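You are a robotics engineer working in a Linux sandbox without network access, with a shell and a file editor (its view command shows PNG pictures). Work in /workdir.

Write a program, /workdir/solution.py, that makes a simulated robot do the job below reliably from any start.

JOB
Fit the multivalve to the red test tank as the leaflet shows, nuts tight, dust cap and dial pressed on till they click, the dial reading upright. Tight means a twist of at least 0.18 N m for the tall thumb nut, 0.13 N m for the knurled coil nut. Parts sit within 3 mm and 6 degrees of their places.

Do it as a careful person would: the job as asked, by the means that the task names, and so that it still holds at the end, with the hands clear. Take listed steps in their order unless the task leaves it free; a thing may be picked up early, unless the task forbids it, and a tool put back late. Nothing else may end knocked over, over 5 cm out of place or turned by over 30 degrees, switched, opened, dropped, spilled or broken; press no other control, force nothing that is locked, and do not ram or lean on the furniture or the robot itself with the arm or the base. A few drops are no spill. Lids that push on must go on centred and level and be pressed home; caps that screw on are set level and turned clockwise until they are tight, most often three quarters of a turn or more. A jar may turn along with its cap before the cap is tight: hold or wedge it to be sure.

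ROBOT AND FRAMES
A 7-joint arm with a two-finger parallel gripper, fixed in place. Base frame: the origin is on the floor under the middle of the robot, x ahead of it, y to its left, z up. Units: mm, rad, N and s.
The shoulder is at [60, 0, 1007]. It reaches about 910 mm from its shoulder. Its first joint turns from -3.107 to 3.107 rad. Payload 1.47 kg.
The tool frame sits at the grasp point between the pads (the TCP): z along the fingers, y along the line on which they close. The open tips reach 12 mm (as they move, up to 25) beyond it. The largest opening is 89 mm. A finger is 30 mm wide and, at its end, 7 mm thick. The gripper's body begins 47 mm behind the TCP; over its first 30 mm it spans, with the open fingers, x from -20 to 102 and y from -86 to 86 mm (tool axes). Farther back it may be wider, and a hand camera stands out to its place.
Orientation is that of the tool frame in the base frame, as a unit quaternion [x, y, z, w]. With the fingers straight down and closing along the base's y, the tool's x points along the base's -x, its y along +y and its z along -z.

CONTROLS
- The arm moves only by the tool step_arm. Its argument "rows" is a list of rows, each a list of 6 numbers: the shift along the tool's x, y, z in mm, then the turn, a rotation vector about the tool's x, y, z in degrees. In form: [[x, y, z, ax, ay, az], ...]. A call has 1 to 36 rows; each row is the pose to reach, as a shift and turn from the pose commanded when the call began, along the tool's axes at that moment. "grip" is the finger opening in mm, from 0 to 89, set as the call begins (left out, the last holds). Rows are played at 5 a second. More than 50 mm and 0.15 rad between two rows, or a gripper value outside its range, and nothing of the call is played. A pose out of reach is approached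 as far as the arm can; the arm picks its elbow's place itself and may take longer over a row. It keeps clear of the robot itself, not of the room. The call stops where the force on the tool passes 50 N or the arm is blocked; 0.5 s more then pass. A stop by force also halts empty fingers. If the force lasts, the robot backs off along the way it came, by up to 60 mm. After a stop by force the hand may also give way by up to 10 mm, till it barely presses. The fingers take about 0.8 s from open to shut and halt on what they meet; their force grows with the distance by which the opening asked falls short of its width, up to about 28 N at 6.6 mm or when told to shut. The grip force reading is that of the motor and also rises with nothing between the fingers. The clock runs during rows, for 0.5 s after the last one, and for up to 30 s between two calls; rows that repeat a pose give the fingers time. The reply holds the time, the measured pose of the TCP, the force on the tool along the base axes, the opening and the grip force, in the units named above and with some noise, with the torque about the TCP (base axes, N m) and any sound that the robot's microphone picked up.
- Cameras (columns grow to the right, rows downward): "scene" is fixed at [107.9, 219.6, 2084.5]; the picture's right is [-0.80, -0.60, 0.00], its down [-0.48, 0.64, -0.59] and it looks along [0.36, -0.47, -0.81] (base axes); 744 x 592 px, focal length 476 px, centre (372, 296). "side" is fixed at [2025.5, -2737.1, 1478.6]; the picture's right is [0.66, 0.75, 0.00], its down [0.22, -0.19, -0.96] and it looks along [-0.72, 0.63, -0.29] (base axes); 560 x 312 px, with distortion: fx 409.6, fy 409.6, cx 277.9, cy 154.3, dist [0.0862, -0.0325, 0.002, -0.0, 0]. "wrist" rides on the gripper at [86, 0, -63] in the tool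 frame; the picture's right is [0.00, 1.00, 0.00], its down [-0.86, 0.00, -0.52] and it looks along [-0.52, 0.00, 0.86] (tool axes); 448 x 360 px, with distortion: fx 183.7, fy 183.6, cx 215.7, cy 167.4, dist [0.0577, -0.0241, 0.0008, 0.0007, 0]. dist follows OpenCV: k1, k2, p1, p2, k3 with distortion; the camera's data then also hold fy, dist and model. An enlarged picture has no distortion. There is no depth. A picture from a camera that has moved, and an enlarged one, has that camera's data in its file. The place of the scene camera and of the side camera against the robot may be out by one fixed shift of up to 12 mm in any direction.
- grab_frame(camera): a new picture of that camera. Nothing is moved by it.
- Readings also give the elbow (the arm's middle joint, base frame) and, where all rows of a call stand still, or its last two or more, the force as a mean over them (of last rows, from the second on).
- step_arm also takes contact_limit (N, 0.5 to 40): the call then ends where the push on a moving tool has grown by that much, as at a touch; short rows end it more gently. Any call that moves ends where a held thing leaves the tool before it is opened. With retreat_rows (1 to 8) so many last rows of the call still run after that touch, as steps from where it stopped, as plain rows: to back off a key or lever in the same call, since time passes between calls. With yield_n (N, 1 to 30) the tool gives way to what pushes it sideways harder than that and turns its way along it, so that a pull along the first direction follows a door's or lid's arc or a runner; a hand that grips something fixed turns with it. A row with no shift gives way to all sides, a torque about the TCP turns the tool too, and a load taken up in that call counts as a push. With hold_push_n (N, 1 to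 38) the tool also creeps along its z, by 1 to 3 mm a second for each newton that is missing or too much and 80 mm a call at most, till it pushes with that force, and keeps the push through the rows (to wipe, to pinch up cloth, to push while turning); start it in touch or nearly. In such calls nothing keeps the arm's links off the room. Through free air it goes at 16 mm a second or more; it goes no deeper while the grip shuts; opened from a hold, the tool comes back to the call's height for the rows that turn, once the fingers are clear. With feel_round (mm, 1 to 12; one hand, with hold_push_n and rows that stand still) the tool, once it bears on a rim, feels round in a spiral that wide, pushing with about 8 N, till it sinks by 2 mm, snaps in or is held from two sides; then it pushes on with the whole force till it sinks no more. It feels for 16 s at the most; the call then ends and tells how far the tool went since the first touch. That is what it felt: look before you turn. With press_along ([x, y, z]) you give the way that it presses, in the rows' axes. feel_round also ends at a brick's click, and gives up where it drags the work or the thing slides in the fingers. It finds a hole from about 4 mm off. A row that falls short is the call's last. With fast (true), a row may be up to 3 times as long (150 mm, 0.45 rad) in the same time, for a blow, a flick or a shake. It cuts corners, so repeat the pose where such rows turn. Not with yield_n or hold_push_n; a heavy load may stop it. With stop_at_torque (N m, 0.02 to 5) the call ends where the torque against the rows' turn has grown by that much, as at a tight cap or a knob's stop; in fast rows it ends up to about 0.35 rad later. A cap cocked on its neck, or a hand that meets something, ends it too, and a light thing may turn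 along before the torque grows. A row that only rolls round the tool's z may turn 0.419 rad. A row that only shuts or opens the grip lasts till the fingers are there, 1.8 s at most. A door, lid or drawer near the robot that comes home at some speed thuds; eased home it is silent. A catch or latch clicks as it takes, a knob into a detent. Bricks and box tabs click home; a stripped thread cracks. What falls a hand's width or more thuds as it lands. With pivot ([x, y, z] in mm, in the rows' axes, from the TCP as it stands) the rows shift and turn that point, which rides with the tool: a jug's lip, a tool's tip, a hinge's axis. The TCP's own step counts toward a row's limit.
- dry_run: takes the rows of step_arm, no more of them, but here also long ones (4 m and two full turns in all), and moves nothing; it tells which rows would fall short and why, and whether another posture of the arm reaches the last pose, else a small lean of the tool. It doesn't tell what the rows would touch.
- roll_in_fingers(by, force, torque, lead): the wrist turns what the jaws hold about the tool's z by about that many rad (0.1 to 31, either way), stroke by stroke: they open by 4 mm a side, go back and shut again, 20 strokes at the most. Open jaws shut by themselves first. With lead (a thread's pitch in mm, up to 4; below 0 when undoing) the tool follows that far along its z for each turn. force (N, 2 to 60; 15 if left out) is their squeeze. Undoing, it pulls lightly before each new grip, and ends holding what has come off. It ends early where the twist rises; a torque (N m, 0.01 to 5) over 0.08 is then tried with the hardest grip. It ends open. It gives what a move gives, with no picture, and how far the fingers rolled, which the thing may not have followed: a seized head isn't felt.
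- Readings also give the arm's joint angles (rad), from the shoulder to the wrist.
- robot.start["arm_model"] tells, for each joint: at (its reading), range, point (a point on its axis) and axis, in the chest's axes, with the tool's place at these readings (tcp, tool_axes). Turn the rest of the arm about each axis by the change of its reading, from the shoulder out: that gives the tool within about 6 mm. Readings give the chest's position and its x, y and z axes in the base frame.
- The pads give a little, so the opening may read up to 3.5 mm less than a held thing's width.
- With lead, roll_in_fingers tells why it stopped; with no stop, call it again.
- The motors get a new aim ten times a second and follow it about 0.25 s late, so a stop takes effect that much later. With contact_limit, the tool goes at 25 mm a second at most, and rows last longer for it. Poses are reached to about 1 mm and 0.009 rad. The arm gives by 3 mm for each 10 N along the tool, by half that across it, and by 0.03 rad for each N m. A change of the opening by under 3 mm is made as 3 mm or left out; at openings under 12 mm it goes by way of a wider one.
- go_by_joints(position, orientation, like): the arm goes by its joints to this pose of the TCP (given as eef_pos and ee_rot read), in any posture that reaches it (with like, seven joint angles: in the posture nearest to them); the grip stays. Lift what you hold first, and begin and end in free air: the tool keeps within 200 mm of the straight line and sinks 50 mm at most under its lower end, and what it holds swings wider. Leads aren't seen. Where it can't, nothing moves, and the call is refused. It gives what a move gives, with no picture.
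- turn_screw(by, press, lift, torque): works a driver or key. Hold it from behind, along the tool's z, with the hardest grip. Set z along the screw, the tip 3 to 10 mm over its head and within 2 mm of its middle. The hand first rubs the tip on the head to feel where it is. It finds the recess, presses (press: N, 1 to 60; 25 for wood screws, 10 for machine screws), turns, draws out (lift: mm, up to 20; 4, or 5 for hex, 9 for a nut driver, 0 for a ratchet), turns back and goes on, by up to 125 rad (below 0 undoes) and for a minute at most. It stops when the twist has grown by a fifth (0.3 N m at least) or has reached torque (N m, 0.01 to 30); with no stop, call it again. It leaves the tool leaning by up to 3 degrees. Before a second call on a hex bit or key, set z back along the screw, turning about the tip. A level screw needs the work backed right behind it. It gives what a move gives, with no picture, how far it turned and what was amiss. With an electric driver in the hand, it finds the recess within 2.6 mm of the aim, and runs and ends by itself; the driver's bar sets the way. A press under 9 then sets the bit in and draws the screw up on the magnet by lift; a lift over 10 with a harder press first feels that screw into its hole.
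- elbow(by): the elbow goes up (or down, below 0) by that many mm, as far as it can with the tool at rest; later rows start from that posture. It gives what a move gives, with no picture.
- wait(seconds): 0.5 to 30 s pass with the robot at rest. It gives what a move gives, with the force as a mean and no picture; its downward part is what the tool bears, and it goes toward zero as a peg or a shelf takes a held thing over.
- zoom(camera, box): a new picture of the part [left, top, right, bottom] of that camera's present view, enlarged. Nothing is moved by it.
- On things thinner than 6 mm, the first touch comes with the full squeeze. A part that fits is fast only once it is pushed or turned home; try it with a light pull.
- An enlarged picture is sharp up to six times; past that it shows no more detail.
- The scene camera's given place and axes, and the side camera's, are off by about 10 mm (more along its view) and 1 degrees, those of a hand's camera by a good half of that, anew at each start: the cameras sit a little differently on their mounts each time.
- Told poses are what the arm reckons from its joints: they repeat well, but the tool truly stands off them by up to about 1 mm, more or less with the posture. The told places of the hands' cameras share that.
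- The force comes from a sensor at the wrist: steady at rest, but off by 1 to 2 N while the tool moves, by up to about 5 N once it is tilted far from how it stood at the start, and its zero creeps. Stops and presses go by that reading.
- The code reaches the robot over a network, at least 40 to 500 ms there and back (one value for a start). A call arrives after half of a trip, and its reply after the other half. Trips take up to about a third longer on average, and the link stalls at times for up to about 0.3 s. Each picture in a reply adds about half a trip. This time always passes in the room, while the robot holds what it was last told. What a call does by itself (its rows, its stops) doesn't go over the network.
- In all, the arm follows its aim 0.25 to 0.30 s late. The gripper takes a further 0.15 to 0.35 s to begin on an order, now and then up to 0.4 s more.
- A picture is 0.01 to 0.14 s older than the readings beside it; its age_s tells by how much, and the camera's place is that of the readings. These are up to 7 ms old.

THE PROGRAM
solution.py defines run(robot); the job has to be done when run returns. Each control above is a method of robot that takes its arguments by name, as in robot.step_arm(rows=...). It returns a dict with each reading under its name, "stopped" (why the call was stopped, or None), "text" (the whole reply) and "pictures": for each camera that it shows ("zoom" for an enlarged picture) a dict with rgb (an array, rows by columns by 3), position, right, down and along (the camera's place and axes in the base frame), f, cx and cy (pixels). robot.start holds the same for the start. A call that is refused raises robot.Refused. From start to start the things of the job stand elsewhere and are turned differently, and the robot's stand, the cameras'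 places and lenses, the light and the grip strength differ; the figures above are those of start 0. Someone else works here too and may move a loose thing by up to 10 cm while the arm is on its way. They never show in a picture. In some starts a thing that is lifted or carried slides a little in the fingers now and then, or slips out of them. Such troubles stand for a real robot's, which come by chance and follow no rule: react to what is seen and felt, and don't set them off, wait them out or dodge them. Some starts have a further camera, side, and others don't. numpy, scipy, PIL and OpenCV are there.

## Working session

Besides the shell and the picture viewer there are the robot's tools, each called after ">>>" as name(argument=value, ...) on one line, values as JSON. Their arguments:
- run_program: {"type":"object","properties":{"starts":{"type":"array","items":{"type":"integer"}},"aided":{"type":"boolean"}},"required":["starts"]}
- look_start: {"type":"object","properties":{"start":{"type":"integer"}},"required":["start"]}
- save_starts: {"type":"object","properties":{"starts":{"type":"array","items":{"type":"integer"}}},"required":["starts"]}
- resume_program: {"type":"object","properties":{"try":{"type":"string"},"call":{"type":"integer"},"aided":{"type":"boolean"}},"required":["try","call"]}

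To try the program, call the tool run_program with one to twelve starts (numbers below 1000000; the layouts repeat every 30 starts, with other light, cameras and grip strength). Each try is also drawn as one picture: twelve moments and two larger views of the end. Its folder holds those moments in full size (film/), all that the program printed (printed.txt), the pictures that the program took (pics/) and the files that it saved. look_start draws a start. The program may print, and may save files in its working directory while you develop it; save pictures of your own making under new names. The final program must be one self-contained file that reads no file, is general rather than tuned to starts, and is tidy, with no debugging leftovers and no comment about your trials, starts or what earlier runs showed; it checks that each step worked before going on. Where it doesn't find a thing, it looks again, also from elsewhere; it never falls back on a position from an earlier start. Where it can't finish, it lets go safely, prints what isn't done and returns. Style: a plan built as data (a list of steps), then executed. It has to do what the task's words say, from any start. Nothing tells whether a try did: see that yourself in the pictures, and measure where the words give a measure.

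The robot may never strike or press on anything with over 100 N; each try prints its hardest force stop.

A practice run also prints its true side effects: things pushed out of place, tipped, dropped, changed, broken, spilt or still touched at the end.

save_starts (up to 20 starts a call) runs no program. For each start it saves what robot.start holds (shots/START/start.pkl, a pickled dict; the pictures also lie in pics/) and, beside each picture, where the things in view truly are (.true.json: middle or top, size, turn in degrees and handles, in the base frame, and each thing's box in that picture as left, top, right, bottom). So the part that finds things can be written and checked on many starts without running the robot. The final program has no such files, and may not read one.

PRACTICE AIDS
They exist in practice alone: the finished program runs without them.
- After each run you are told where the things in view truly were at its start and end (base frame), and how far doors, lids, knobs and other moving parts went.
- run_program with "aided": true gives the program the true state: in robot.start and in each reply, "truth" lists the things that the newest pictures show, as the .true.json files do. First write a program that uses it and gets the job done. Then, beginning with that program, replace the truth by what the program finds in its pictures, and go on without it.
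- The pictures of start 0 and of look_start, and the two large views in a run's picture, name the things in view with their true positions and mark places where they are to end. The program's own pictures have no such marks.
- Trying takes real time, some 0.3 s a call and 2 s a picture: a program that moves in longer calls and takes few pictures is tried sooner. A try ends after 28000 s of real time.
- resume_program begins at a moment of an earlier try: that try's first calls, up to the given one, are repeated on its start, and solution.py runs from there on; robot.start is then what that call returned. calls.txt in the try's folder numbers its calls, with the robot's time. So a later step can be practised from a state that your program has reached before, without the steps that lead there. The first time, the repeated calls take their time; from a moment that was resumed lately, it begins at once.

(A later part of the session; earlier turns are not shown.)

```bash
cd /workdir && cat src/99_plan.py
```

```text
# ---------------------------------------------------------------- the plan

@dataclass(frozen=True)
class Step:
    """One step of the leaflet.

    seat is the part's place in the valve's frame. entry is the height over the seat at which the part
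    first meets what it goes on, rest the height at which it stays until it is pressed or screwed home.
    A part that comes down to within play of its rest has gone on.
    """
    name: str
    kind: Kind
    seat: tuple
    entry: float
    rest: float
    play: float = 0.0
    click: bool = False
    twist: float = 0.0


PLAN = (
    Step("seal ring round the collar", SEAL, (0, 0, -VALVE_SEAT), entry=4.0, rest=3.0, play=10.0),
    Step("multivalve on the studs", BODY, (0, 0, 0), entry=54.0, rest=0.0, play=4.0),
    Step("first thumb nut tight", NUT, (STUDS[0], 0, 0), entry=7.0, rest=5.3, twist=0.18),
    Step("second thumb nut tight", NUT, (STUDS[1], 0, 0), entry=7.0, rest=5.3, twist=0.18),
    Step("dust cap clicked on", CAP, (*FILLER, 11.0), entry=9.5, rest=1.2, play=3.0, click=True),
    Step("dial clicked on upright", GAUGE, (*DIAL_BOSS, 14.8), entry=5.6, rest=1.2, play=2.2, click=True),
    Step("coil on its post", MAGNET, (*COIL_POST, 6.5), entry=33.5, rest=0.4, play=6.0),
    Step("coil nut tight", KNOB, (*COIL_POST, 33.5), entry=6.5, rest=5.5, twist=0.13),
)


def station_of(step, seat):
    if step.twist:
        return Station(seat, step.entry + 3, final=True, threaded=True)
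    return Station(raised(seat, step.rest), step.entry + 10 - step.rest, final=True)


class Fitter:
    """Carries out the steps of the plan and checks each of them."""

    def __init__(self, robot):
        self.arm = arm = Arm(robot)
        self.eye = eye = Eye(robot, arm)
        self.bench = bench = Bench(arm, find_tank(arm, eye))
        self.scout = Scout(arm, eye, bench, [step.kind for step in PLAN])
        self.planner = Planner(arm, bench)
        self.hand = Hand(arm, eye, bench, self.planner)
        self.base = bench.things[0]
        self.mounted = {}
        self.run_down = set()
        self.stray = None
        self.clearings = iter(range(7))
        self.mishaps = (Setback, ValueError, robot.Refused)
        self.scout.overview()

    def valve_on(self, pose):
        """The valve's frame for a pose of the base, which is the tank until the valve is on."""
        return pose if self.base.shape is VALVE else raised(pose, VALVE_SEAT)

    def seat_of(self, step):
        return self.valve_on(self.base.pose) @ shift(step.seat)

    def sight_seat(self, step, picture, part, pose):
        """The step's seat as the picture shows it, with the step's part at the given pose."""
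        base = self.base
        others = self.bench.solids(base, part) + [(part.shape, pose)]
        fit = refine([picture], base.shape, base.pose, (1.5, 1.5, 0.7, 0.005, 0.005, 0.01), others, (2, 1.2, 0.8, 0.6))
        return self.valve_on(fit.pose if fit.quality > 0.3 else base.pose) @ shift(step.seat)

    def seat_picture(self, step, height):
        point = place(self.seat_of(step)) + Z * (height + step.kind.height) / 2
        return self.eye.close(point + 0.2 * (place(self.base.pose) - point), 100 if step.kind is BODY else 55)

    def take(self, part, goal, direct=True):
        """Takes the part in the best way there is; returns the station that the grasp is meant for."""
        for move in islice(self.planner.moves(part, goal, direct), 10):
            if self.hand.take(part, move):
                return move.station
        raise Setback(f"there is no way to take the {part.kind.name}")

    def shut_in(self):
        """A step and its part, if the valve and its fittings would leave too little room to take that."""
        bench = self.bench
        for index, step in list(enumerate(PLAN))[2:]:
            fittings = [Thing(earlier.kind.shape, self.seat_of(earlier)) for earlier in PLAN[1:index]]
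            for part in bench.parts([step.kind]):
                if length(part.middle - place(bench.tank)) < 180:
                    now = self.planner.costs_to_take(part).min()
                    bench.things += fittings
                    later = self.planner.costs_to_take(part).min()
                    del bench.things[-len(fittings):]
                    if np.isfinite(now) and later >= now + 3:
                        return step, part
        return None, None

    def lay_out(self):
        """Finds all parts, and moves those away from the tank that would be shut in."""
        for _ in self.clearings:
            self.arm.grip(0)
            self.scout.search(lambda: not self.scout.missing())
            step, part = self.shut_in()
            if part is None:
                return
            if part := self.scout.inspect(part):
                self.hand.set_down(self.take(part, station_of(step, self.seat_of(step)), direct=False))

    def fetch(self, step):
        """Gets the step's part into a grasp that can mount it, setting it down on the way if need be."""
        goal = station_of(step, self.seat_of(step))
        part, self.stray = self.stray or self.scout.find(step.kind), None
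        for _ in range(5):
            # Which way up a small part lies on the tank is not sure, so it is first put on the bench.
            sure = step.kind in (SEAL, BODY) or part.middle[2] < self.bench.level + 40
            station = self.take(part, goal, direct=sure)
            if station is goal:
                return
            part = self.hand.set_down(station)
            if step.kind.keyed or not sure:
                part = self.scout.find(step.kind)
        raise Setback(f"the {step.kind.name} could not be brought into a good grasp")

    def line_up(self, step, spin, height):
        """Corrects the held part's place over its seat by eye; returns the seat."""
        arm, hand = self.arm, self.hand
        for _ in range(3):
            picture = self.seat_picture(step, height)
            if not hand.look(picture) or (step.twist and between(axis(hand.held), -Z) > 5 * DEG):
                raise Setback(f"the {step.kind.name} has turned in the fingers")
            seat = self.sight_seat(step, picture, hand.part, hand.part_pose)
            tool = hand.tool_for(raised(seat @ spin, height))
            miss = gap(arm.pose, tool)
            arm.go([tool])
            if length(miss[:3]) < 3 and length(miss[3:]) < 3 * DEG:
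                break
        return seat

    def thread_holds(self, zero):
        """Gives the held nut a first turn, then tries it with a light pull."""
        arm, nut = self.arm, self.hand.part_pose
        arm.step(swung(arm.aim, np.outer(np.linspace(0.1, 0.5, 5), -axis(nut)), place(nut)), loaded=True)
        arm.step([raised(arm.pose, 4)] * 3, loaded=True)
        pull = zero[2] - arm.force[2]
        arm.step([raised(arm.aim, -3.5)] * 2, loaded=True)
        return pull > 2.5

    def goes_on(self, step, seat):
        """Lowers the held part onto the seat, feeling round if need be; tells whether it has gone on."""
        arm, hand, zero = self.arm, self.hand, self.arm.force

        def above_rest():
            return (place(hand.part_pose) - place(seat))[2] - step.rest

        arm.lower(raised(arm.aim, step.rest - step.entry - 10), 3.0, 13)
        if self.thread_holds(zero) if step.twist else above_rest() < step.play:
            return True
        sunk = hand.feel_in()
        if self.thread_holds(zero) if step.twist else above_rest() < step.play + 2 * sunk:
            return True
        arm.follow([hand.tool_for(raised(hand.part_pose, step.entry + 10 - step.rest - above_rest()))], 5, contact_limit=6)
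        return above_rest() + step.rest < step.entry + 4

    def mount(self, step):
        """Puts the held part on its seat and lets it go."""
        arm, hand, part = self.arm, self.hand, self.hand.part
        station, hover = station_of(step, self.seat_of(step)), step.entry + 10
        arm.sounds.clear()
        for _ in range(3):
            spin = hand.carry(station, hover - (place(station.pose) - place(self.seat_of(step)))[2])
            seat = self.line_up(step, spin, hover)
            tool = hand.tool_for(raised(seat @ spin, step.entry + 3))
            arm.go([tool], stride=5)
            arm.trim(tool)
            with suppress(Dropped):
                if not self.goes_on(step, seat):
                    continue
            part.kind, self.mounted[step] = None, part
            self.scout.wanted.remove(step.kind)
            hand.let_go(raised(self.seat_of(step), step.rest))
            return
        raise Setback(f"the {step.kind.name} does not go on")

    def fault(self, step, highest, spin):
        """Looks whether the step's part sits on its seat, or over it by up to a height, turned by at most spin.

        Returns None if it does, else the best fit of how it lies.
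        """
        kind, part, best = step.kind, self.mounted[step], None
        for side in (None, 0.0, 2.1, -2.1):
            seat = self.seat_of(step)
            if side is not None and not self.scout.visit(place(seat) + 10 * Z, 60, 170, 30 * DEG, side, without=[part]):
                continue
            picture = self.seat_picture(step, highest)
            seat = self.sight_seat(step, picture, part, raised(seat, highest))
            fit = locate(picture, kind.shape, raised(seat, highest / 2), grid(0.75, 3, 3, 1.5 + highest / 2),
                         (2, 2, 1.5, 0.04, 0.04, 0.05 * (kind in (BODY, MAGNET))), self.bench.solids(part))
            pose = dial_turned(picture, fit.pose, 180) if kind is GAUGE else fit.pose
            if kind is MAGNET:
                plug = plug_fit([picture], [pose], self.bench.solids(part))
                pose, fit.quality = plug.pose, fit.quality * (plug.evidence > 5)
            # The distance shows only through the part's size, which is known to a third of a mm.
            doubts = np.linspace(-0.33, 0.33, 23)
            offsets = gap(seat, shift(np.outer(doubts, place(pose) - picture.eye) / kind.radius) @ pose)
            misses = length(offsets[:, :3] - np.outer(np.clip(offsets[:, 2], 0, highest), Z))
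            k = (misses + 2 * np.abs(doubts)).argmin()
            fit.pose = nudged(self.seat_of(step), offsets[k])
            straight = length(offsets[k, 3:5]) < 4 * DEG and abs(offsets[k, 5]) < spin
            if fit.quality > 0.45 and misses[k] < 2 + highest / 5 and straight:
                part.pose = fit.pose
                return None
            best = fit if best is None or fit.quality > best.quality else best
        return best

    def check(self, step, highest):
        """Makes sure that the step's part sits right; one that does not counts as loose again."""
        fit = self.fault(step, highest, (5 if step.click and not highest else 3.2) * DEG)
        if fit is None:
            return
        part = self.mounted.pop(step)
        self.run_down.discard(step)
        self.scout.wanted.append(step.kind)
        part.kind, part.pose = step.kind, fit.pose
        if fit.quality > 0.45:
            self.stray = part
        else:
            self.bench.things.remove(part)
            self.scout.forget(part.middle)
        raise Setback(f"the {step.kind.name} does not sit right")

    def press(self, step):
        """Presses the part with the shut fingertips until it clicks."""
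        arm, bench, part = self.arm, self.bench, self.mounted[step]
        top = shift(apply(part.pose, (0, 0, step.kind.height)))
        tools = arm.leaning(top @ pointing_down(circle(24)) @ shift(0, 0, 10 - tip_reach(0) - 20), (0, 0, 34), EASY_STRETCH)
        costs = self.planner.rate(raised(tools, -10)[None], 0.0, Station(top, 10), bench.solids(part))[0]
        costs += 0.3 * length(gap(arm.aim, tools)[:, 3:])
        arm.grip(0)
        tool = next((tools[k] for k in np.argsort(costs)[:6] if np.isfinite(costs[k]) and bench.travel(tools[k])), None)
        if tool is None:
            raise Setback(f"there is no way to press the {step.kind.name}")
        arm.trim(tool)
        zero = arm.force
        arm.lower(raised(arm.aim, -14), 3.0, 8)
        for _ in range(14):
            load = arm.force[2] - zero[2]
            if arm.heard("snap", "click") or load > 40:
                break
            arm.push(min(load + 11, 46), zero)
        arm.step([raised(arm.pose, 0.3)] * 2, loaded=True)
        arm.go(self.hand.way_out(raised(arm.aim, 5), part))
        if not arm.heard("snap", "click"):
            raise Setback(f"the {step.kind.name} did not click")

    def screw(self, step):
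        """Runs the nut down its thread, then twists it until the wrist measures more than is asked."""
        arm, kind, part = self.arm, step.kind, self.mounted[step]
        grasps, station = grasps_of(kind), station_of(step, self.seat_of(step))
        tools = station.pose @ grasps.tools
        costs = grasps.costs + self.planner.rate(tools, grasps.widths, station, self.bench.solids(part), grasps.final)
        costs += 0.5 * length(gap(arm.aim, tools.reshape(-1, 4, 4))[:, 3:]).reshape(costs.shape)
        part.pose = raised(station.pose, 0.0 if step in self.run_down else step.rest)
        for k in np.argsort(costs, axis=None)[:8]:
            grasp = inverse(station.pose) @ self.planner.within_reach(tools.reshape(-1, 4, 4)[k][None], station)[0]
            # The fingertips have to stay off what lies under the nut, or they would turn it along.
            grasp = raised(grasp, max(5 - apply(grasp, Z * tip_reach(2 * kind.radius))[2], 0))
            if np.isfinite(costs.flat[k]) and self.hand.reach_round(part, kind, grasp, 2 * kind.radius):
                break
        else:
            raise Setback(f"there is no way to turn the {kind.name}")
        arm.trim(part.pose @ grasp)
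        twist = 0.0
        for _ in range(4):
            if arm.call("roll_in_fingers", by=20.0, force=15, torque=round(1.4 * step.twist, 3), lead=1.0):
                part.pose = station.pose
                self.run_down.add(step)
                twist = self.twist_home(1.2 * step.twist)
                if twist > 1.2 * step.twist:
                    break
        arm.go(self.hand.way_out(arm.aim, part), stride=12)
        if twist <= 1.2 * step.twist:
            raise Setback(f"the {kind.name} is not tight")

    def twist_home(self, wanted):
        """Turns the nut between the fingers in small steps up to a twist; returns the twist reached."""
        arm = self.arm
        opening, zero, twist = arm.opening, arm.torque, 0.0
        arm.step([arm.aim] * 2, grip=0.0, loaded=True)
        for _ in range(6):
            if twist <= wanted:
                arm.step([arm.aim @ turn(Z * 0.03)] * 3, loaded=True)
                twist = (zero - arm.torque) @ axis(arm.pose)
        arm.step([arm.aim] * 2, grip=opening, loaded=True)
        return twist

    def carry_out(self, step):
        if step not in self.mounted:
            if step is PLAN[0]:
                self.lay_out()
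            self.fetch(step)
            self.mount(step)
        if step.click or step.twist:
            self.check(step, step.rest)
        if step.click:
            self.press(step)
        if step.twist:
            self.screw(step)
        self.check(step, 0.0)
        if step.kind is BODY:
            self.base = self.mounted[step]

    def recover(self):
        """Sets down what is still held, and brings the hand up."""
        arm, hand, part = self.arm, self.hand, self.hand.part
        if part:
            for _ in range(2):
                if part.kind is BODY and hand.holds():
                    with suppress(Setback):
                        hand.set_down(Station(part.pose, VALVE_STROKE))
                        return
            if hand.holds():
                hand.put_aside()
            hand.part = None
            self.scout.forget(place(arm.pose))
        arm.follow(arm.leaning(raised(arm.aim, np.arange(8.0, 49, 8)), (0, 0, 20), FULL_STRETCH - 2))

    def attempt(self, step):
        """Carries out a step, trying anew after each setback; tells whether it is done."""
        for tries in range(12):
            self.planner.variety = np.clip(tries - 2, 0, 4)
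            try:
                if tries:
                    self.recover()
                self.carry_out(step)
                print(f"Done: {step.name}.")
                return True
            except self.mishaps as setback:
                print(f"Setback: {setback}.")
                if isinstance(setback, Missing):
                    break
        return False

    def review(self):
        """Looks once more at the fittings that later steps could have turned."""
        for step in PLAN[2:]:
            with suppress(*self.mishaps):
                if step.kind.keyed and self.fault(step, 0.0, 5 * DEG):
                    print(f"Not done: the {step.kind.name} no longer sits right.")

    def stand_clear(self):
        """Lets go of what is held and takes the hand away from the work."""
        for _ in range(3):
            with suppress(*self.mishaps):
                self.recover()
                self.scout.visit(place(self.bench.tank), 100, 300)
                return


def run(robot):
    try:
        fitter = Fitter(robot)
    except (Setback, ValueError, robot.Refused) as setback:
        print(f"Nothing is done: {setback}.")
        return
    for index, step in enumerate(PLAN):
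        if not fitter.attempt(step):
            print("Not done:", ", ".join(step.name for step in PLAN[index:]))
            break
    else:
        fitter.review()
    fitter.stand_clear()
```

```bash
cd /workdir && cat src/10_geometry.py src/20_shapes.py
```

```text
"""Fits the multivalve to the red test tank in the order of the leaflet.

The wrist camera is calibrated on the tank, and every part is located by fitting the
edges of its shape to enlarged pictures. Lengths are in mm, poses are 4 x 4 matrices.
"""
from contextlib import suppress
from dataclasses import dataclass
from functools import lru_cache, reduce
from itertools import islice

import cv2
import numpy as np
from scipy import ndimage
from scipy.spatial import cKDTree
from scipy.spatial.transform import Rotation

X, Y, Z = np.eye(3)
DEG = np.pi / 180


# ---------------------------------------------------------------- poses
# Most of these helpers also take stacks of vectors and poses.

def length(v):
    return np.linalg.norm(v, axis=-1)


def unit(v):
    return v / (length(v)[..., None] + 1e-12)


def dot(a, b):
    return (a * b).sum(-1)


def wrap(angle):
    return (angle + np.pi) % (2 * np.pi) - np.pi


def heading(v):
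    return np.arctan2(v[..., 1], v[..., 0])


def between(a, b):
    return np.arccos(np.clip(dot(unit(a), unit(b)), -1, 1))


def circle(count):
    return np.arange(count) * 2 * np.pi / count


def choices(*values):
    """All combinations of the values, as one flat array for each of the lists."""
    return [column.ravel() for column in np.meshgrid(*values, indexing="ij")]


def shift(x, y=None, z=None):
    vector = np.asarray(x, float) if y is None else np.stack(np.broadcast_arrays(x, y, z), -1)
    pose = np.zeros(vector.shape[:-1] + (4, 4)) + np.eye(4)
    pose[..., :3, 3] = vector
    return pose


def turn(vector, angle=None):
    """A turn by a rotation vector, or about a direction by an angle."""
    vector = np.asarray(vector if angle is None else vector * np.asarray(angle)[..., None], float)
    pose = shift(np.zeros_like(vector))
    pose[..., :3, :3] = Rotation.from_rotvec(vector.reshape(-1, 3)).as_matrix().reshape(vector.shape + (3,))
    return pose


def turn_of(pose):
    return Rotation.from_matrix(pose[..., :3, :3]).as_rotvec()


def turn_between(a, b):
    """The rotation vector of the shortest turn from direction a to direction b."""
    return unit(np.cross(a, b)) * between(a, b)[..., None]


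def inverse(pose):
    return np.linalg.inv(pose)


def place(pose):
    return pose[..., :3, 3]


def axis(pose):
    return pose[..., :3, 2]


def yaw_of(pose):
    return heading(pose[..., :3, 0])


def apply(pose, points):
    points = np.asarray(points, float)
    offset = place(pose)[..., None, :] if pose.ndim > 2 and points.ndim > 1 else place(pose)
    return points @ np.swapaxes(pose[..., :3, :3], -1, -2) + offset


def put_at(pose, point):
    return shift(point - place(pose)) @ pose


def raised(pose, by):
    return shift(0, 0, by) @ pose


def swung(pose, vector, pivot):
    """The pose after a turn about a point, both given in the base frame."""
    return shift(pivot) @ turn(vector) @ shift(-pivot) @ pose


def nudged(pose, change):
    """The pose after a shift and a turn, both given along its own axes."""
    return pose @ put_at(turn(change[3:6]), change[:3])


def gap(start, end):
    """The shift and the turn from one pose to another, along the axes of the first."""
    step = inverse(start) @ end
    return np.concatenate([place(step), turn_of(step)], -1)


def pointing_down(yaw):
    """A tool pose with the fingers straight down and the camera towards yaw."""
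    return turn(Z, yaw) @ turn(X, np.pi)


# ---------------------------------------------------------------- solids

@dataclass(frozen=True)
class Tube:
    """An upright cylinder. edges: t top rim, b bottom rim, s sides, T and B the bore's rims."""
    x: float
    y: float
    radius: float
    low: float
    high: float
    bore: float = 0.0
    edges: str = "tsb"

    def distance(self, x, y, z):
        rho = np.sqrt((x - self.x) ** 2 + (y - self.y) ** 2)
        across = np.maximum(rho - self.radius, self.bore - rho) if self.bore else rho - self.radius
        return beyond(across, np.maximum(self.low - z, z - self.high))

    def blocks(self, eye, rays, grow):
        ox, oy = eye[0] - self.x, eye[1] - self.y
        a = rays[:, 0] ** 2 + rays[:, 1] ** 2 + 1e-9
        middle = -(ox * rays[:, 0] + oy * rays[:, 1]) / a

        def half_chord(radius):
            return np.sqrt(np.maximum(middle ** 2 - (ox * ox + oy * oy - radius ** 2) / a, 0))

        ends = (np.array([[self.low - grow], [self.high + grow]]) - eye[2]) / (rays[:, 2] + 1e-9)
        half = half_chord(self.radius + grow)
        enter = np.maximum(np.maximum(ends.min(0), middle - half), 0)
        leave = np.minimum(np.minimum(ends.max(0), middle + half), 1)
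        hit = enter < leave
        if self.bore:
            half = half_chord(self.bore - grow)
            hit &= (enter < middle - half) | (leave > middle + half)
        return hit

    def outline(self, eye, spacing):
        pieces = []
        for code, radius, z in (("t", self.radius, self.high), ("b", self.radius, self.low),
                                ("T", self.bore, self.high), ("B", self.bore, self.low)):
            if code in self.edges:
                count = int(np.clip(2 * np.pi * radius / spacing, 12, 120))
                angles = circle(count)
                cos, sin = np.cos(angles), np.sin(angles)
                pieces.append(np.c_[self.x + radius * cos, self.y + radius * sin,
                                    np.full(count, z), -sin, cos, np.zeros(count)])
        away = np.hypot(eye[0] - self.x, eye[1] - self.y)
        if "s" in self.edges and away > 1.3 * self.radius:
            for side in (-1, 1):
                angle = np.arctan2(eye[1] - self.y, eye[0] - self.x) + side * np.arccos(self.radius / away)
                x, y = self.x + self.radius * np.cos(angle), self.y + self.radius * np.sin(angle)
                pieces.append(segment((x, y, self.low), (x, y, self.high), spacing))
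        return pieces

    def hull(self):
        angles, heights = choices(circle(24), (self.low, self.high))
        return np.c_[self.x + self.radius * np.cos(angles), self.y + self.radius * np.sin(angles), heights]


@dataclass(frozen=True)
class Block:
    """A box between two corners. edges names the axes along which its edges show."""
    low: tuple
    high: tuple
    edges: str = "xyz"

    def distance(self, *coordinates):
        return beyond(*(np.maximum(low - at, at - high) for at, low, high in zip(coordinates, self.low, self.high)))

    def blocks(self, eye, rays, grow):
        a = (np.array(self.low) - grow - eye) / (rays + 1e-9)
        b = (np.array(self.high) + grow - eye) / (rays + 1e-9)
        return np.maximum(np.minimum(a, b).max(1), 0) < np.minimum(np.maximum(a, b).min(1), 1)

    def outline(self, eye, spacing):
        corners = self.hull()
        return [segment(corners[i], corners[i | bit], spacing)
                for name, bit in zip("xyz", (4, 2, 1)) if name in self.edges
                for i in range(8) if not i & bit]

    def hull(self):
        return np.array(choices(*zip(self.low, self.high)), float).T


def beyond(*gaps):
    """The distance to a solid from the gaps along its axes; it is negative inside."""
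    return np.sqrt(sum(np.maximum(gap, 0) ** 2 for gap in gaps)) + np.minimum(reduce(np.maximum, gaps), 0)


def segment(a, b, spacing):
    """Points along a line, each followed by the line's direction."""
    a, b = np.asarray(a, float), np.asarray(b, float)
    count = int(np.clip(length(b - a) / spacing, 1, 60))
    steps = (np.arange(count)[:, None] + 0.5) / count
    return np.c_[a + (b - a) * steps, np.tile(unit(b - a), (count, 1))]


@lru_cache(maxsize=256)
def hull_of(shape):
    return np.vstack([solid.hull() for solid in shape])


def middle_of(shape, pose):
    hull = hull_of(shape)
    return apply(pose, (hull.min(0) + hull.max(0)) / 2)


def radius_of(shape):
    return length(hull_of(shape) - middle_of(shape, np.eye(4))).max()


def distance_to(shape, pose, points):
    local = np.ascontiguousarray(np.moveaxis(apply(inverse(pose), points), -1, 0), np.float32)
    return reduce(np.minimum, (solid.distance(*local) for solid in shape))


def hidden_by(shape, pose, eye, points, grow):
    """Which points are hidden from the eye by the shape, taken larger by grow."""
    back = inverse(pose)
    eye = apply(back, eye)
    rays = apply(back, points) - eye
    hidden = np.zeros(len(rays), bool)
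    for solid in shape:
        hidden |= solid.blocks(eye, rays, grow)
    return hidden


# ---------------------------------------------------------------- the things of the job
# The tank's frame lies on its flange: x along the studs, y away from the label, z up.
# A part's frame lies on its axis at its underside; the valve's lies on top of its flange.

TANK_HEIGHT = 70.0
TANK_RADIUS = 85.0
STUDS = (-62.7, 70.3)
VALVE_SEAT = 11.0
DIAL_BOSS = (-17.5, 0.0)
FILLER = (17.8, -23.2)
COIL_POST = (20.8, 17.2)

TANK = (Tube(0, 0, 40.1, -8, 0, edges="t"),
        Tube(0, 0, 20.3, 0, 2.5, 17.9, "T"),
        *(Tube(x, 0, 9.9, -18, 4.8, edges="t") for x in STUDS),
        *(Tube(x, 0, 2.6, 5, 18, edges="") for x in STUDS),
        Tube(0, 0, TANK_RADIUS, -66, -17, edges=""),
        Tube(0, 0, 76, -17, -10, edges=""),
        Block((-81, -81, -70), (81, 81, -66), ""),
        *(Tube(x, y, 7.5, -66, -60, edges="") for x in (-71, 71) for y in (-71, 71)))

VALVE = (Tube(0, 0, 39.9, -5.8, 0),
         *(Tube(x, 0, 11.3, -5.8, 0, 3.3, "tsbT") for x in STUDS),
         Block((-55, -9, -5.8), (-39, 9, 0), "x"),
         Block((39, -9, -5.8), (63, 9, 0), "x"),
         Tube(*DIAL_BOSS, 16.1, 0, 14.8, edges="ts"),
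         Tube(*DIAL_BOSS, 13.6, 14.8, 20.4, edges="t"),
         Tube(*FILLER, 9.7, 0, 11, edges=""),
         Tube(*FILLER, 7.0, 11, 20.5, 4.0, "sT"),
         Tube(*COIL_POST, 8.7, 0, 6.5, edges=""),
         Tube(*COIL_POST, 6.0, 6.5, 32.8, edges="ts"),
         Tube(*COIL_POST, 2.5, 32.8, 40, edges=""),
         Tube(0, 0, 16, -62, -5.8, edges=""))
VALVE_STAND = (Tube(0, 0, 24.5, 0, 64, edges=""), Block((-41, -33, 0), (41, 33, 9), ""))

RING = (Tube(0, 0, 28, 0.4, 4.6, 21.4, "tsbTB"),)
RING_STAND = (Block((-33, -7, 4), (33, 7, 11)), Block((-35, -14, 0), (35, 14, 4)))

THUMB_NUT = (Tube(0, 0, 10.9, 0.2, 3.0, 3.2, "tsbB"),
             Tube(0, 0, 7.1, 3.0, 22.2, edges="sb"),
             Tube(0, 0, 12.6, 22.2, 34.8, 3.0, "tsbT"))
DUST_CAP = (Tube(0, 0, 10.9, 0, 10, 8.0, "sbB"), Tube(0, 0, 10.9, 10, 15.8, edges="ts"))
DIAL = (Tube(0, 0, 18.5, 0, 6.5, 14.3, "sbB"), Tube(0, 0, 18.5, 6.5, 15.3, edges="s"),
        Tube(0, 0, 16.8, 15.3, 16.2, edges="t"))
COIL = (Tube(0, 0, 14, 0.2, 26.8, 6.6, "tsbTB"), Block((-6, 12, 13), (6, 18, 25)))
COIL_NUT = (Tube(0, 0, 11.2, 0.2, 14.8, 3.0, "tsbT"),)

# The leaflet's frame lies at the middle of its foot, leaning back with the board.
LEAFLET_LEAN = turn(-X * 33 * DEG)
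LEAFLET = (Block((-218, -3, -8), (218, 110, 320)),)


# The work place beyond the white line, in the tank's frame.
NEXT_PLACE = (Block((350, -230, -70), (900, 500, -25), ""), Block((380, 70, -70), (900, 500, 230), ""))


@dataclass(frozen=True, eq=False)
class Kind:
    """A kind of part: band holds the heights between which the fingers take it across its radius."""
    name: str
    shape: tuple
    radius: float
    height: float
    band: tuple
    colour: str
    keyed: bool = False


SEAL = Kind("seal ring", RING, 28.0, 5.0, (0.0, 5.0), "green")
BODY = Kind("multivalve", VALVE, 39.7, 40.0, (-5.8, 0.0), "yellow", keyed=True)
NUT = Kind("thumb nut", THUMB_NUT, 12.6, 35.0, (22.0, 35.0), "grey")
CAP = Kind("dust cap", DUST_CAP, 10.9, 15.8, (0.0, 15.8), "yellow")
GAUGE = Kind("dial", DIAL, 18.5, 16.2, (0.0, 16.2), "grey", keyed=True)
MAGNET = Kind("coil", COIL, 14.0, 27.0, (13.0, 25.0), "blue", keyed=True)
KNOB = Kind("coil nut", COIL_NUT, 11.3, 15.0, (0.0, 15.0), "grey")
HOLDER = Kind("ring stand", RING_STAND, 38.0, 11.0, (0.0, 0.0), "grey")
SMALL_KINDS = (SEAL, NUT, CAP, GAUGE, MAGNET, KNOB)


def tip_reach(opening):
    """How far the fingertips stand beyond the TCP."""
    return float(np.sqrt(55.0 ** 2 - ((opening - 18) / 2) ** 2) - 30)


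@lru_cache(maxsize=64)
def hand_in_view(opening):
    """The fingers and the gripper's body, as far as the wrist camera sees them."""
    tip, half = tip_reach(opening), opening / 2
    solids = [Block((-24, -54, -150), (24, 54, -46))]
    for side in (-1, 1):
        for x, inner, outer, low, high in ((16, 0, 7, tip - 42, tip), (8, 7, 14, tip - 55, tip - 8),
                                           (15, -4, 43, -75, tip - 42)):
            ys = sorted((side * (half + inner), side * (half + outer)))
            solids.append(Block((-x, ys[0], low), (x, ys[1], high)))
    return tuple(solids)


def skin(low, high, spacing, room=0.0):
    """Points all over a box, each followed by the room that it needs."""
    points = np.array(choices(*[np.linspace(a, b, int(np.ceil((b - a) / spacing)) + 1)
                                for a, b in zip(low, high)])).T
    points = points[((points == low) | (points == high)).any(1)]
    return np.c_[points, np.full(len(points), room)]


@lru_cache(maxsize=64)
def hand_points(opening, width):
    """The hand with its camera in the tool's frame, as points with the room that they need.

    The fingers are taken both at the opening and shut to the width.
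    """
    tip, half = tip_reach(opening), opening / 2
    finger = np.vstack([skin((-15, half, tip - 16), (15, half + 7, tip), 4.3),
                        skin((-15, width / 2, tip_reach(width)), (15, width / 2 + 7, tip_reach(width)), 4.3),
                        skin((-15, half + 7, tip - 42), (15, half + 7, tip - 22), 7.5),
                        skin((-8, half + 14, tip - 36), (8, half + 14, tip - 8), 8),
                        *(skin((-15, half + out, tip - back), (15, half + out, tip - back), 10, max(out / 7 - 1.5, 1))
                          for out, back in ((0, 42), (10, 42), (20, 40), (31, 49), (42, 58), (42, 72), (42, 85)))])
    return np.vstack([finger, finger * (1, -1, 1, 1),
                      skin((-20, -50, -75), (20, 50, -49), 13, 3),
                      skin((-33, -48, -145), (33, 48, -80), 22, 7),
                      skin((-53, -28, -113), (-53, 28, -77), 12, 3),
                      skin((34, -22, -83), (100, 22, -49), 12, 3),
                      [(0, 0, z, 48) for z in (-160, -200, -240)]])
```

```bash
cd /workdir && cat src/40_arm.py src/50_eye.py src/60_bench.py
```

```text
# ---------------------------------------------------------------- the arm

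EASY_STRETCH = 628.0
FULL_STRETCH = 641.0


class Setback(Exception):
    """A step did not go as planned and has to be tried anew."""


class Dropped(Setback):
    """The held part has left the fingers."""


class Missing(Setback):
    """A part is nowhere to be seen."""


@dataclass
class Posture:
    """How the arm stands, elbow up, for a tool pose or a stack of them (approximate)."""
    wrist: np.ndarray
    forearm: np.ndarray
    stretch: np.ndarray
    twist: np.ndarray
    bend: np.ndarray
    roll: np.ndarray

    @property
    def crook(self):
        """The wrist's bend in the arm's own plane; near zero the wrist would flip over."""
        return np.minimum(self.bend, self.bend * np.cos(self.twist))

    @property
    def strain(self):
        """A cost that grows towards the joints' limits and is infinite beyond them."""
        twist = self.twist * np.minimum(np.abs(self.bend) / 0.5, 1)
        possible = ((self.stretch < FULL_STRETCH) & (self.stretch > 190) & (self.roll < 2.75)
                    & (self.crook > -0.25) & (self.bend < 2.3) & (twist < 1.35))
        cost = ((np.maximum(self.stretch - 620, 0) / 14) ** 2 + (np.maximum(260 - self.stretch, 0) / 50) ** 2
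                + (self.roll / 2.3) ** 4 + twist ** 2 + (np.maximum(0.5 - self.crook, 0) / 0.2) ** 2)
        return np.where(possible, cost, np.inf)


class Arm:
    """Moves the tool to poses in the base frame and keeps the latest readings."""

    def __init__(self, robot):
        self.robot = robot
        self.sounds = []
        self.aim_known = True
        self._take(robot.start)
        self.aim = self.pose
        model = robot.start["arm_model"]
        joints = np.array(model["point"])
        self.shoulder = np.array(robot.start["chest position"]) + joints[0]
        self.upper_arm = length(joints[3] - joints[1])
        self.forearm = length(joints[5] - joints[3])
        hand_axis = np.array(model["axis"][6])
        hand = np.array(model["tcp"]) - joints[5]
        self.hand_length = hand @ hand_axis
        self.hand_offset = length(hand - hand_axis * self.hand_length)

    def _take(self, reply):
        self.reply = reply
        self.pose = shift(reply["eef_pos"])
        self.pose[:3, :3] = Rotation.from_quat(reply["ee_rot"]).as_matrix()
        self.opening = reply["opening"]
        self.force = np.array(reply.get("mean force", reply["contact_force"]), float)
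        self.torque = np.array(reply["ft_torque"], float)
        self.sounds += [line for line in reply["text"].splitlines() if line.startswith("heard")]

    def heard(self, *sounds):
        return any(sound in line for line in self.sounds for sound in sounds)

    def call(self, control, **arguments):
        """Runs a control that steers by itself; the aim is then where the tool stands."""
        self._take(getattr(self.robot, control)(**arguments))
        self.aim, self.aim_known = self.pose, False
        return self.reply["stopped"] or ""

    def rows(self, poses):
        """The poses as rows; a turn that grows beyond half a turn goes on the same way round."""
        steps = gap(self.aim, np.array(poses))
        for last, step in zip(steps[:-1, 3:], steps[1:, 3:]):
            other = step - 2 * np.pi * unit(step)
            if length(other - last) < length(step - last):
                step[:] = other
        return np.round(np.c_[steps[:, :3], steps[:, 3:] / DEG], 3).tolist()

    def step(self, poses, loaded=False, **options):
        """One step_arm call through the poses; returns why it stopped, if it did."""
        self._take(self.robot.step_arm(rows=self.rows(poses), **options))
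        stop, miss = self.reply["stopped"] or "", gap(poses[-1], self.pose)
        if stop or "measured one" in self.reply["text"] or (length(miss[:3]) > 8 and not loaded):
            self.aim = self.pose
        elif loaded:
            self.aim = poses[-1]
        else:
            free = length(gap(self.aim, poses[-1])[:3]) > 8
            self.aim = nudged(poses[-1], miss if free and not self.aim_known else 0.2 * miss)
            self.aim_known |= free
        if "left the tool" in stop:
            raise Dropped("the part slipped out of the fingers")
        return stop

    def grip(self, opening):
        self.step([self.aim] * 2, grip=float(np.clip(opening, 0, 89)))

    def follow(self, poses, stride=45.0, **options):
        """Plays poses in as many rows and calls as they need; returns why it stopped, if it did."""
        rows, last = [], self.aim
        for pose in poses:
            step = gap(last, pose)
            count = int(max(length(step[:3]) / stride, length(step[3:]) / 0.14)) + 1
            rows += [nudged(last, step * (k + 1) / count) for k in range(count)]
            last = pose
        while rows:
            too_far = length(gap(self.aim, np.array(rows[:35]))[:, 3:]) > 2.8
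            count = too_far.argmax() + 1 if too_far.any() else len(too_far)
            part, rows = rows[:count], rows[count:]
            stop = self.step(part if rows else part + part[-1:], **options)
            if stop or length(place(self.pose) - place(part[-1])) > 8:
                return stop or "it fell short"
        return ""

    def go(self, poses, **options):
        stop = self.follow(poses, **options)
        if stop:
            raise Setback(f"the arm did not get through: {stop}")

    def trim(self, pose):
        """Takes up what the tool falls short of a pose."""
        for _ in range(3):
            miss = gap(self.pose, pose)
            if length(miss[:3]) < 0.4 and length(miss[3:]) < 0.4 * DEG:
                return
            self.step([nudged(self.aim, miss)] * 2)

    def lower(self, end, limit, slow=6.0):
        """Moves straight to a pose, gently over the last mm; tells whether a touch ended it."""
        way = place(self.aim) - place(end)
        backs = np.linspace(min(slow, length(way)), 0, int(slow / 1.5) + 1)
        return bool(self.follow(shift(np.outer(backs, unit(way))) @ end, 5.0, contact_limit=limit))

    def push(self, force, zero):
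        """Bears straight down with a force, and gives way to what pushes the tool aside."""
        load = self.force - zero
        outward = unit((place(self.pose) - self.shoulder) * (1, 1, 0))
        step = (load - force * Z) * (0.15, 0.15, 0.33) - 0.1 * (force - load[2]) * outward
        self.step([shift(step) @ self.aim] * 3, loaded=True)

    def reaches(self, poses):
        """Asks the robot whether it could go through the poses from where it stands."""
        picks = np.unique(np.linspace(0, len(poses) - 1, 30).round().astype(int))
        try:
            return "every row is in reach" in self.robot.dry_run(rows=self.rows([poses[k] for k in picks]))["text"]
        except self.robot.Refused:
            return True

    def bearing(self, point):
        return heading(point - self.shoulder)

    def polar(self, pose):
        """A pose as bearing, radius and height from the shoulder, then the tool's lean (2) and yaw."""
        bearing = self.bearing(place(pose))
        local = turn(Z, -bearing) @ shift(-self.shoulder) @ pose
        lean = turn_between(-Z, axis(local))
        return np.r_[bearing, local[0, 3], local[2, 3], lean[:2], yaw_of(turn(-lean) @ local)]

    def from_polar(self, values):
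        bearing, radius, height, lean_x, lean_y, yaw = np.transpose(values)
        return (shift(self.shoulder) @ turn(Z, bearing) @ shift(radius, 0, height)
                @ turn(np.stack([lean_x, lean_y, 0 * yaw], -1)) @ pointing_down(yaw))

    def line(self, start, end, stride=45.0):
        """Poses from start to end that swing round the shoulder and keep the wrist off its stop."""
        first, last, step = self.polar(start), self.polar(end), gap(start, end)
        if start is self.aim:
            first[5] += 2 * np.pi * np.round((-self.reply["joint angles"][6] - first[5]) / (2 * np.pi))
        if length(step[3:]) < 0.1:
            last[5] = first[5] + wrap(last[5] - first[5])
        change = last - first
        count = int(max(1.1 * length(step[:3]) / stride, (length(change[3:5]) + abs(change[5] + change[0])) / 0.13)) + 1
        return self.from_polar(first + np.outer(np.arange(1, count + 1) / count, change))

    @property
    def awry(self):
        """Whether the elbow has wandered aside or the wrist has flipped over."""
        joints = self.reply["joint angles"]
        return abs(joints[2]) > 0.75 or joints[5] < 0 or abs(joints[6]) > 2.9

    def home(self):
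        """A pose high over the bench, on the arm's present bearing."""
        return self.from_polar((self.bearing(place(self.pose)), 480.0, 100.0, 0.0, -20 * DEG, 0.0))

    def straighten(self):
        """Goes home by the joints into the plain posture, elbow up. The hand has to be high already."""
        home = self.home()
        self.call("go_by_joints", position=place(home).tolist(),
                  orientation=Rotation.from_matrix(home[:3, :3]).as_quat().tolist(),
                  like=[float(self.bearing(place(home))), -0.25, 0.0, 2.0, 0.0, 1.0, 0.0])

    def leaning(self, poses, pivot, limit=EASY_STRETCH):
        """The poses, each leant outwards about a point of the tool as far as the reach needs."""
        pivots = (place(poses) + dot(poses[:, :3, :3], np.asarray(pivot)[..., None, :]))[:, None]
        sideways = unit(np.cross(pivots - self.shoulder, Z))
        options = swung(poses[:, None], sideways * np.arange(0, 50, 0.5)[:, None] * DEG, pivots)
        fits = self.posture(options).stretch <= np.reshape(limit, (-1, 1)) + 0.01
        return options[np.arange(len(poses)), fits.argmax(1)]

    def posture(self, pose):
        z = axis(pose)
        level = unit((place(pose) - self.shoulder) * (1, 1, 0))
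        outward = dot(turn(turn_between(-Z, z))[..., :3, :3], level[..., None, :])
        for _ in range(5):
            wrist = place(pose) - z * self.hand_length - outward * self.hand_offset
            stretch = length(wrist - self.shoulder)
            line = unit(wrist - self.shoulder)
            side = unit(np.cross(Z, line))
            cosine = (stretch ** 2 + self.forearm ** 2 - self.upper_arm ** 2) / (2 * stretch * self.forearm)
            droop = np.arccos(np.clip(cosine, -1, 1))[..., None] + 0.22
            forearm = line * np.cos(droop) + np.cross(side, line) * np.sin(droop)
            across = unit(forearm - z * dot(forearm, z)[..., None])
            outward = unit(outward + across * np.sign(dot(across, outward) + 1e-9)[..., None])
        return Posture(wrist, forearm, stretch, twist=between(np.cross(outward, z), side),
                       bend=np.arctan2(dot(forearm, outward), dot(forearm, z)),
                       roll=between(outward, pose[..., :3, 0]))


# ---------------------------------------------------------------- the wrist camera

class Eye:
    """Takes wrist pictures and knows where the camera truly sits on the hand."""

    def __init__(self, robot, arm):
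        self.robot, self.arm = robot, arm
        self.mount = np.zeros(6)
        self.first = Picture(robot.start["pictures"]["wrist"], self.mount, arm.pose, arm.opening)
        self.on_hand = inverse(arm.pose) @ self.first.told

    def camera(self, tool):
        return nudged(tool @ self.on_hand, self.mount)

    def wide(self):
        data = self.robot.grab_frame(camera="wrist")["pictures"]["wrist"]
        return Picture(data, self.mount, self.arm.pose, self.arm.opening)

    def close(self, point, radius):
        """An enlarged picture of a ball round the point."""
        camera = self.camera(self.arm.pose)
        size = np.array(self.first.rgb.shape[1::-1], float)
        middle = self.first.project(point, camera)
        ball = self.first.project(point + radius * np.vstack([camera[:3, :2].T, -camera[:3, :2].T]), camera)
        half = size * min((np.abs(ball - middle).max(0) / size).max(), 0.5)
        half = np.maximum(half, size / 12)
        middle = np.clip(middle, half, size - half)
        box = [int(round(value)) for value in (*(middle - half), *(middle + half))]
        data = self.robot.zoom(camera="wrist", box=box)["pictures"]["zoom"]
        return Picture(data, self.mount, self.arm.pose, self.arm.opening)

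    def viewpoint(self, point, yaw, pitch, distance):
        """The tool pose that has the point in mid-picture, leaning as far as the reach needs.

        yaw counts from the arm's bearing; pitch turns the view towards straight down.
        """
        leans = np.arange(-45, 60, 3) * DEG
        tools = turn(Z, self.arm.bearing(point)) @ turn(Y, -leans) @ pointing_down(yaw) @ turn(Y, pitch)
        cameras = tools @ self.on_hand
        tools = put_at(tools, point - axis(cameras) * distance - place(cameras))
        posture = self.arm.posture(tools)
        cost = np.abs(leans) + 0.05 * np.minimum(posture.strain, 100) + 2 * (posture.stretch > EASY_STRETCH)
        return tools[cost.argmin()]

    def calibrate(self, views, shape, pose):
        """Solves for the camera's mount and the pose of a shape.

        A view holds a picture, the shape's pose fitted to that alone, and the arm's error of place there.
        """
        slack = np.r_[6, 6, 6, 0.015, 0.015, 0.015, 20, 20, 20, 0, 0, 0.1, np.repeat([view[2] for view in views], 3)]
        values = np.r_[self.mount, np.zeros(len(slack) - 6)]
        matches = [match_edges(picture, shape, fit, (), 2.0, 0.8) for picture, fit, _ in views]

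        def poses(trial):
            return shift(trial[12:].reshape(-1, 3)) @ nudged(pose, trial[6:12])

        def errors(trial):
            return np.concatenate([match.errors(seen, nudged(match.picture.told, trial[:6]))
                                   for match, seen in zip(matches, poses(trial))])

        for reach in (12, 6, 3, 1.5, 1.0, 0.8):
            if reach < 2:
                matches = [match_edges(view[0], shape, seen, (), 2.0, reach) for view, seen in zip(views, poses(values))]
            weights = np.concatenate([match.weights for match in matches]) * max(reach, 0.8) ** 2
            values = robust_step(errors, values, np.flatnonzero(slack), slack, weights, reach)
            self.mount[:] = values[:6]
        support = np.concatenate([match.support for match in matches])
        return Fit(nudged(pose, values[6:12]), float(support.mean()), len(support))


def red_discs(picture):
    """Places of red discs that would be as wide as the tank, the largest in the picture first."""
    red, green, blue = picture.smooth.transpose(2, 0, 1)
    mask = ((red > 1.35 * green + 6) & (red > 1.35 * blue + 6) & (green < 1.35 * blue + 10)).astype(np.uint8)
    mask = cv2.morphologyEx(mask, cv2.MORPH_OPEN, np.ones((3, 3), np.uint8))
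    places = []
    for contour in sorted(cv2.findContours(mask, cv2.RETR_EXTERNAL, cv2.CHAIN_APPROX_NONE)[0],
                          key=cv2.contourArea, reverse=True)[:5]:
        if cv2.contourArea(contour) < 400:
            break
        hull = cv2.convexHull(contour)[:, 0]
        if picture.rays(hull)[:, 2].max() > -0.25:
            continue
        flat = (picture.on_level(hull, picture.eye[2] - 100) - picture.eye)[:, :2]
        middle, sides, _ = cv2.minAreaRect(flat.astype(np.float32))
        if min(sides) > 0.6 * max(sides):
            scale = 2 * TANK_RADIUS / np.sqrt(sides[0] * sides[1])
            places.append(picture.eye + np.r_[middle, -100] * scale + Z * 22)
    return places


def fit_tank(picture, guess, yaws, reach):
    """The tank's pose in one picture, searched for near a guess."""
    ray = unit(guess - picture.eye)
    steps = grid(2.5, reach, reach, 2.5 * (reach // 4))
    shifts = steps * (1, 1, 0) + steps[:, 2:] * 2.5 * ray
    [(_, pose)] = search([picture], TANK[:2] + TANK[6:], [shift(guess)], shifts, 2.5)
    pose = refine([picture], TANK[:2] + TANK[6:], pose, (8, 8, 12, 0, 0, 0), reaches=(3, 2, 1)).pose
    tries = search([picture], TANK, [pose @ turn(Z * yaw) for yaw in yaws], grid(1.5, 1.5, 1.5, 0), 1.5, keep=3)
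    fits = [refine([picture], TANK, pose, (5, 5, 8, 0.02, 0.02, 0.05)) for _, pose in tries]
    return max(fits, key=lambda fit: fit.quality)


def tank_guesses(arm, eye):
    """Places where the tank may stand, from the first picture and then from a sweep."""
    yield from red_discs(eye.first)
    for bearing in (25, 65, -15, 105, -55, -95):
        arm.go(arm.line(arm.aim, arm.from_polar((bearing * DEG, 490.0, 100.0, 0.0, -40 * DEG, 0.0))))
        yield from red_discs(eye.wide())


def find_tank(arm, eye):
    """Finds the tank from above, then calibrates the camera on it; returns the tank's pose."""
    arm.straighten()
    safe = place(arm.pose)[2]
    for guess in tank_guesses(arm, eye):
        if not 250 < length(guess - arm.shoulder) < 900:
            continue
        view = eye.viewpoint(guess, 0, 31 * DEG, max(safe - guess[2] + 98, 300))
        arm.go(arm.line(arm.aim, view))
        discs = [disc for disc in red_discs(eye.wide()) if length(disc - guess) < 200]
        if not discs:
            continue
        fit = fit_tank(eye.close(discs[0], 125), discs[0], np.arange(0, 360, 4) * DEG, 15)
        if fit.quality < 0.4:
            continue
        pose, views = shift(place(fit.pose)) @ turn(Z * yaw_of(fit.pose)), []
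        tools = [eye.viewpoint(place(pose), 0, pitch * DEG, 230) for pitch in (28, -15)]
        tools += list(shift(place(pose) + 70 * Z) @ pointing_down(arm.bearing(place(pose)) + np.array([-2.1, 0, 2.1])))
        for tool, error in zip(tools, (0.3, 0.3, 0, 0, 0)):
            arm.go(arm.line(arm.aim, tool))
            picture = eye.close(place(pose), 85)
            yaws = [yaw_of(pose) + offset * DEG for offset in (-3, 0, 3, 177, 180, 183)]
            fit = fit_tank(picture, place(pose), yaws, 10)
            pose = shift(place(fit.pose)) @ turn(Z * yaw_of(fit.pose))
            views.append((picture, fit.pose, error))
        fit = eye.calibrate(views, TANK, pose)
        if fit.quality > 0.4:
            return fit.pose
    raise Setback("the tank was not found")


# ---------------------------------------------------------------- the bench and the ways over it

WORK_AREA = ((-274, -224), (326, 330))


@dataclass(eq=False)
class Thing:
    """Something that the hand has to keep clear of. Loose parts also have a kind."""
    shape: tuple
    pose: np.ndarray
    kind: object = None

    @property
    def middle(self):
        return middle_of(self.shape, self.pose)


class Bench:
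    """What is known to stand on the bench."""

    def __init__(self, arm, tank):
        self.arm, self.tank = arm, tank
        self.level = place(tank)[2] - TANK_HEIGHT
        self.things = [Thing(TANK, tank), Thing(NEXT_PLACE, tank)]

    def add(self, shape, pose, kind=None):
        self.things.append(Thing(shape, pose, kind))
        return self.things[-1]

    def parts(self, kinds=SMALL_KINDS):
        return [thing for thing in self.things if thing.kind in kinds]

    def solids(self, *without):
        return [(thing.shape, thing.pose) for thing in self.things if thing not in without]

    def margin(self, points):
        """How far inside the work area the points are."""
        flat = apply(inverse(self.tank), points)[..., :2]
        return np.minimum(flat - WORK_AREA[0], WORK_AREA[1] - flat).min(-1)

    def hazard(self, points):
        """How badly a part would fare in a fall.

        It is worse from high up and near the bench's edge, and worst over the tank, which throws it outwards.
        """
        def near_edge(places):
            return np.exp(-np.maximum(self.margin(places), 0) / 60)

        outward = (points - place(self.tank)) * (1, 1, 0)
        thrown = (length(outward) < TANK_RADIUS + 15) * (3 + 12 * near_edge(place(self.tank) + 210 * unit(outward)))
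        return 0.3 + np.maximum(points[..., 2] - self.level, 0) / 60 * (1 + 3 * near_edge(points)) + thrown

    def distance(self, points, solids, cap):
        """How far each point is from the solids; distances beyond the cap are not worked out."""
        result = np.full(len(points), float(cap))
        columns = np.ascontiguousarray(points.T, np.float32)
        least, most = columns.min(1, initial=np.inf), columns.max(1, initial=-np.inf)
        for shape, pose in solids:
            hull = apply(pose, hull_of(shape))
            low, high = hull.min(0) - cap, hull.max(0) + cap
            if (most > low).all() and (least < high).all():
                near = np.flatnonzero(((columns > low[:, None]) & (columns < high[:, None])).all(0))
                result[near] = np.minimum(result[near], distance_to(shape, pose, points[near]))
        return result

    def clearance(self, tools, opening, solids, load=None, width=None):
        """For each tool pose, the least room between the solids and the hand with its load.

        The bench's top counts apart, as the second value: fingertips may come close to it.
        """
        if len(tools) > 500:
            return np.hstack([self.clearance(half, opening, solids, load, width) for half in np.array_split(tools, 2)])
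        body = hand_points(round(opening), round(width or opening))
        if load is not None:
            body = np.vstack([body, np.c_[load, np.zeros(len(load))]])
        small, large = body[body[:, 3] < 20], body[body[:, 3] >= 20]
        posture = self.arm.posture(tools)
        limb = posture.wrist[:, None] - posture.forearm[:, None] * np.array([[0.0], [70.0], [140.0]])
        groups = ((apply(tools, small[:, :3]), small[:, 3], 20),
                  (np.concatenate([apply(tools, large[:, :3]), limb], 1), np.r_[large[:, 3], 55, 55, 55], 75))
        room, height = [], []
        for points, needs, cap in groups:
            distances = self.distance(points.reshape(-1, 3), solids, cap).reshape(points.shape[:2])
            room.append((distances - needs).min(1))
            height.append((points[..., 2] - needs).min(1) - self.level)
        return np.min(room, 0), np.min(height, 0)

    def courses(self, first, last, loaded):
        """Ways between two points, the least hazardous first.

        Each has six corners: it goes up, across to a point between, to another height, on across and down.
        """
        lifts = np.array([0, 18, 32, 50, 70, 95, 120, 150, 190, 240])
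        levels = np.unique(np.r_[first[2] + lifts, last[2] + lifts])
        levels = levels[levels >= max(first[2], last[2])]
        options = [(levels, levels, 0 * levels + 1, 0 * levels)]
        if loaded:
            options.append(choices(first[2] + lifts, last[2] + lifts, (0.35, 0.55, 0.75), (0, -60, 60, -120, 120)))
        before, after, share, aside = np.concatenate(options, 1)
        vias = first + np.outer(share, last - first) + np.outer(aside, unit(np.cross(last - first, Z)))
        corners = np.stack(np.broadcast_arrays(first, first, vias, vias, last, last), 1)
        corners[:, 1:5, 2] = np.c_[before, before, after, after]
        legs = np.diff(corners, axis=1)
        points = corners[:, :-1, None] + legs[:, :, None] * np.linspace(0.05, 0.95, 10)[:, None]
        return corners[np.argsort((self.hazard(points).mean(2) * length(legs)).sum(1) + 10 * (share < 1))]

    def route(self, start, end, opening, solids, load=None):
        """Poses on a free way from start to end, or None."""
        arm = self.arm
        pivot = np.array([0, 0, tip_reach(opening)]) if load is None else load.mean(0)
        ends = np.array([start, end])
        room, height = self.clearance(ends, opening, solids, load)
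        posture = arm.posture(ends)
        stretch = np.clip(posture.stretch, EASY_STRETCH, FULL_STRETCH)
        crook = 0.1 if posture.crook.min() > 0.2 else -1.0

        @lru_cache(maxsize=None)
        def leg(index, a, b):
            if index != 1 and np.allclose(a, b):
                return []
            side = {0: 0, 4: 1}.get(index)
            poses = arm.line(put_at(ends[int(index > 1)], a), put_at(ends[int(index > 0)], b), 20 if side is None else 12)
            poses = arm.leaning(poses, pivot, stretch.max() if side is None else stretch[side])
            near, low = self.clearance(poses, opening, solids, load)
            if side is None:
                free = near.min() > 11 and low.min() > 14
            else:
                free = near.min() > min(room[side] - 1, 5) and low.min() > min(height[side] - 1, 5)
            return list(poses) if free and arm.posture(poses).crook.min() > crook else None

        for corners in self.courses(place(start), place(end), load is not None):
            legs = [(index, tuple(corners[index]), tuple(corners[index + 1])) for index in range(5)]
            if all(leg(*legs[index]) is not None for index in (0, 4, 3, 1, 2)):
                return [pose for ends_of_leg in legs for pose in leg(*ends_of_leg)][:-1] + [end]
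        return None

    def travel(self, end, load=None):
        """Takes the hand to a pose; tells whether there was a way."""
        arm = self.arm
        if load is None and arm.awry and (way := self.route(arm.aim, arm.home(), arm.opening, self.solids())):
            arm.follow(way)
            if place(arm.pose)[2] > place(way[-1])[2] - 60:
                arm.straighten()
        way = self.route(arm.aim, end, arm.opening, self.solids(), load)
        if not way or not arm.reaches(way):
            return False
        arm.go(way)
        return True
```

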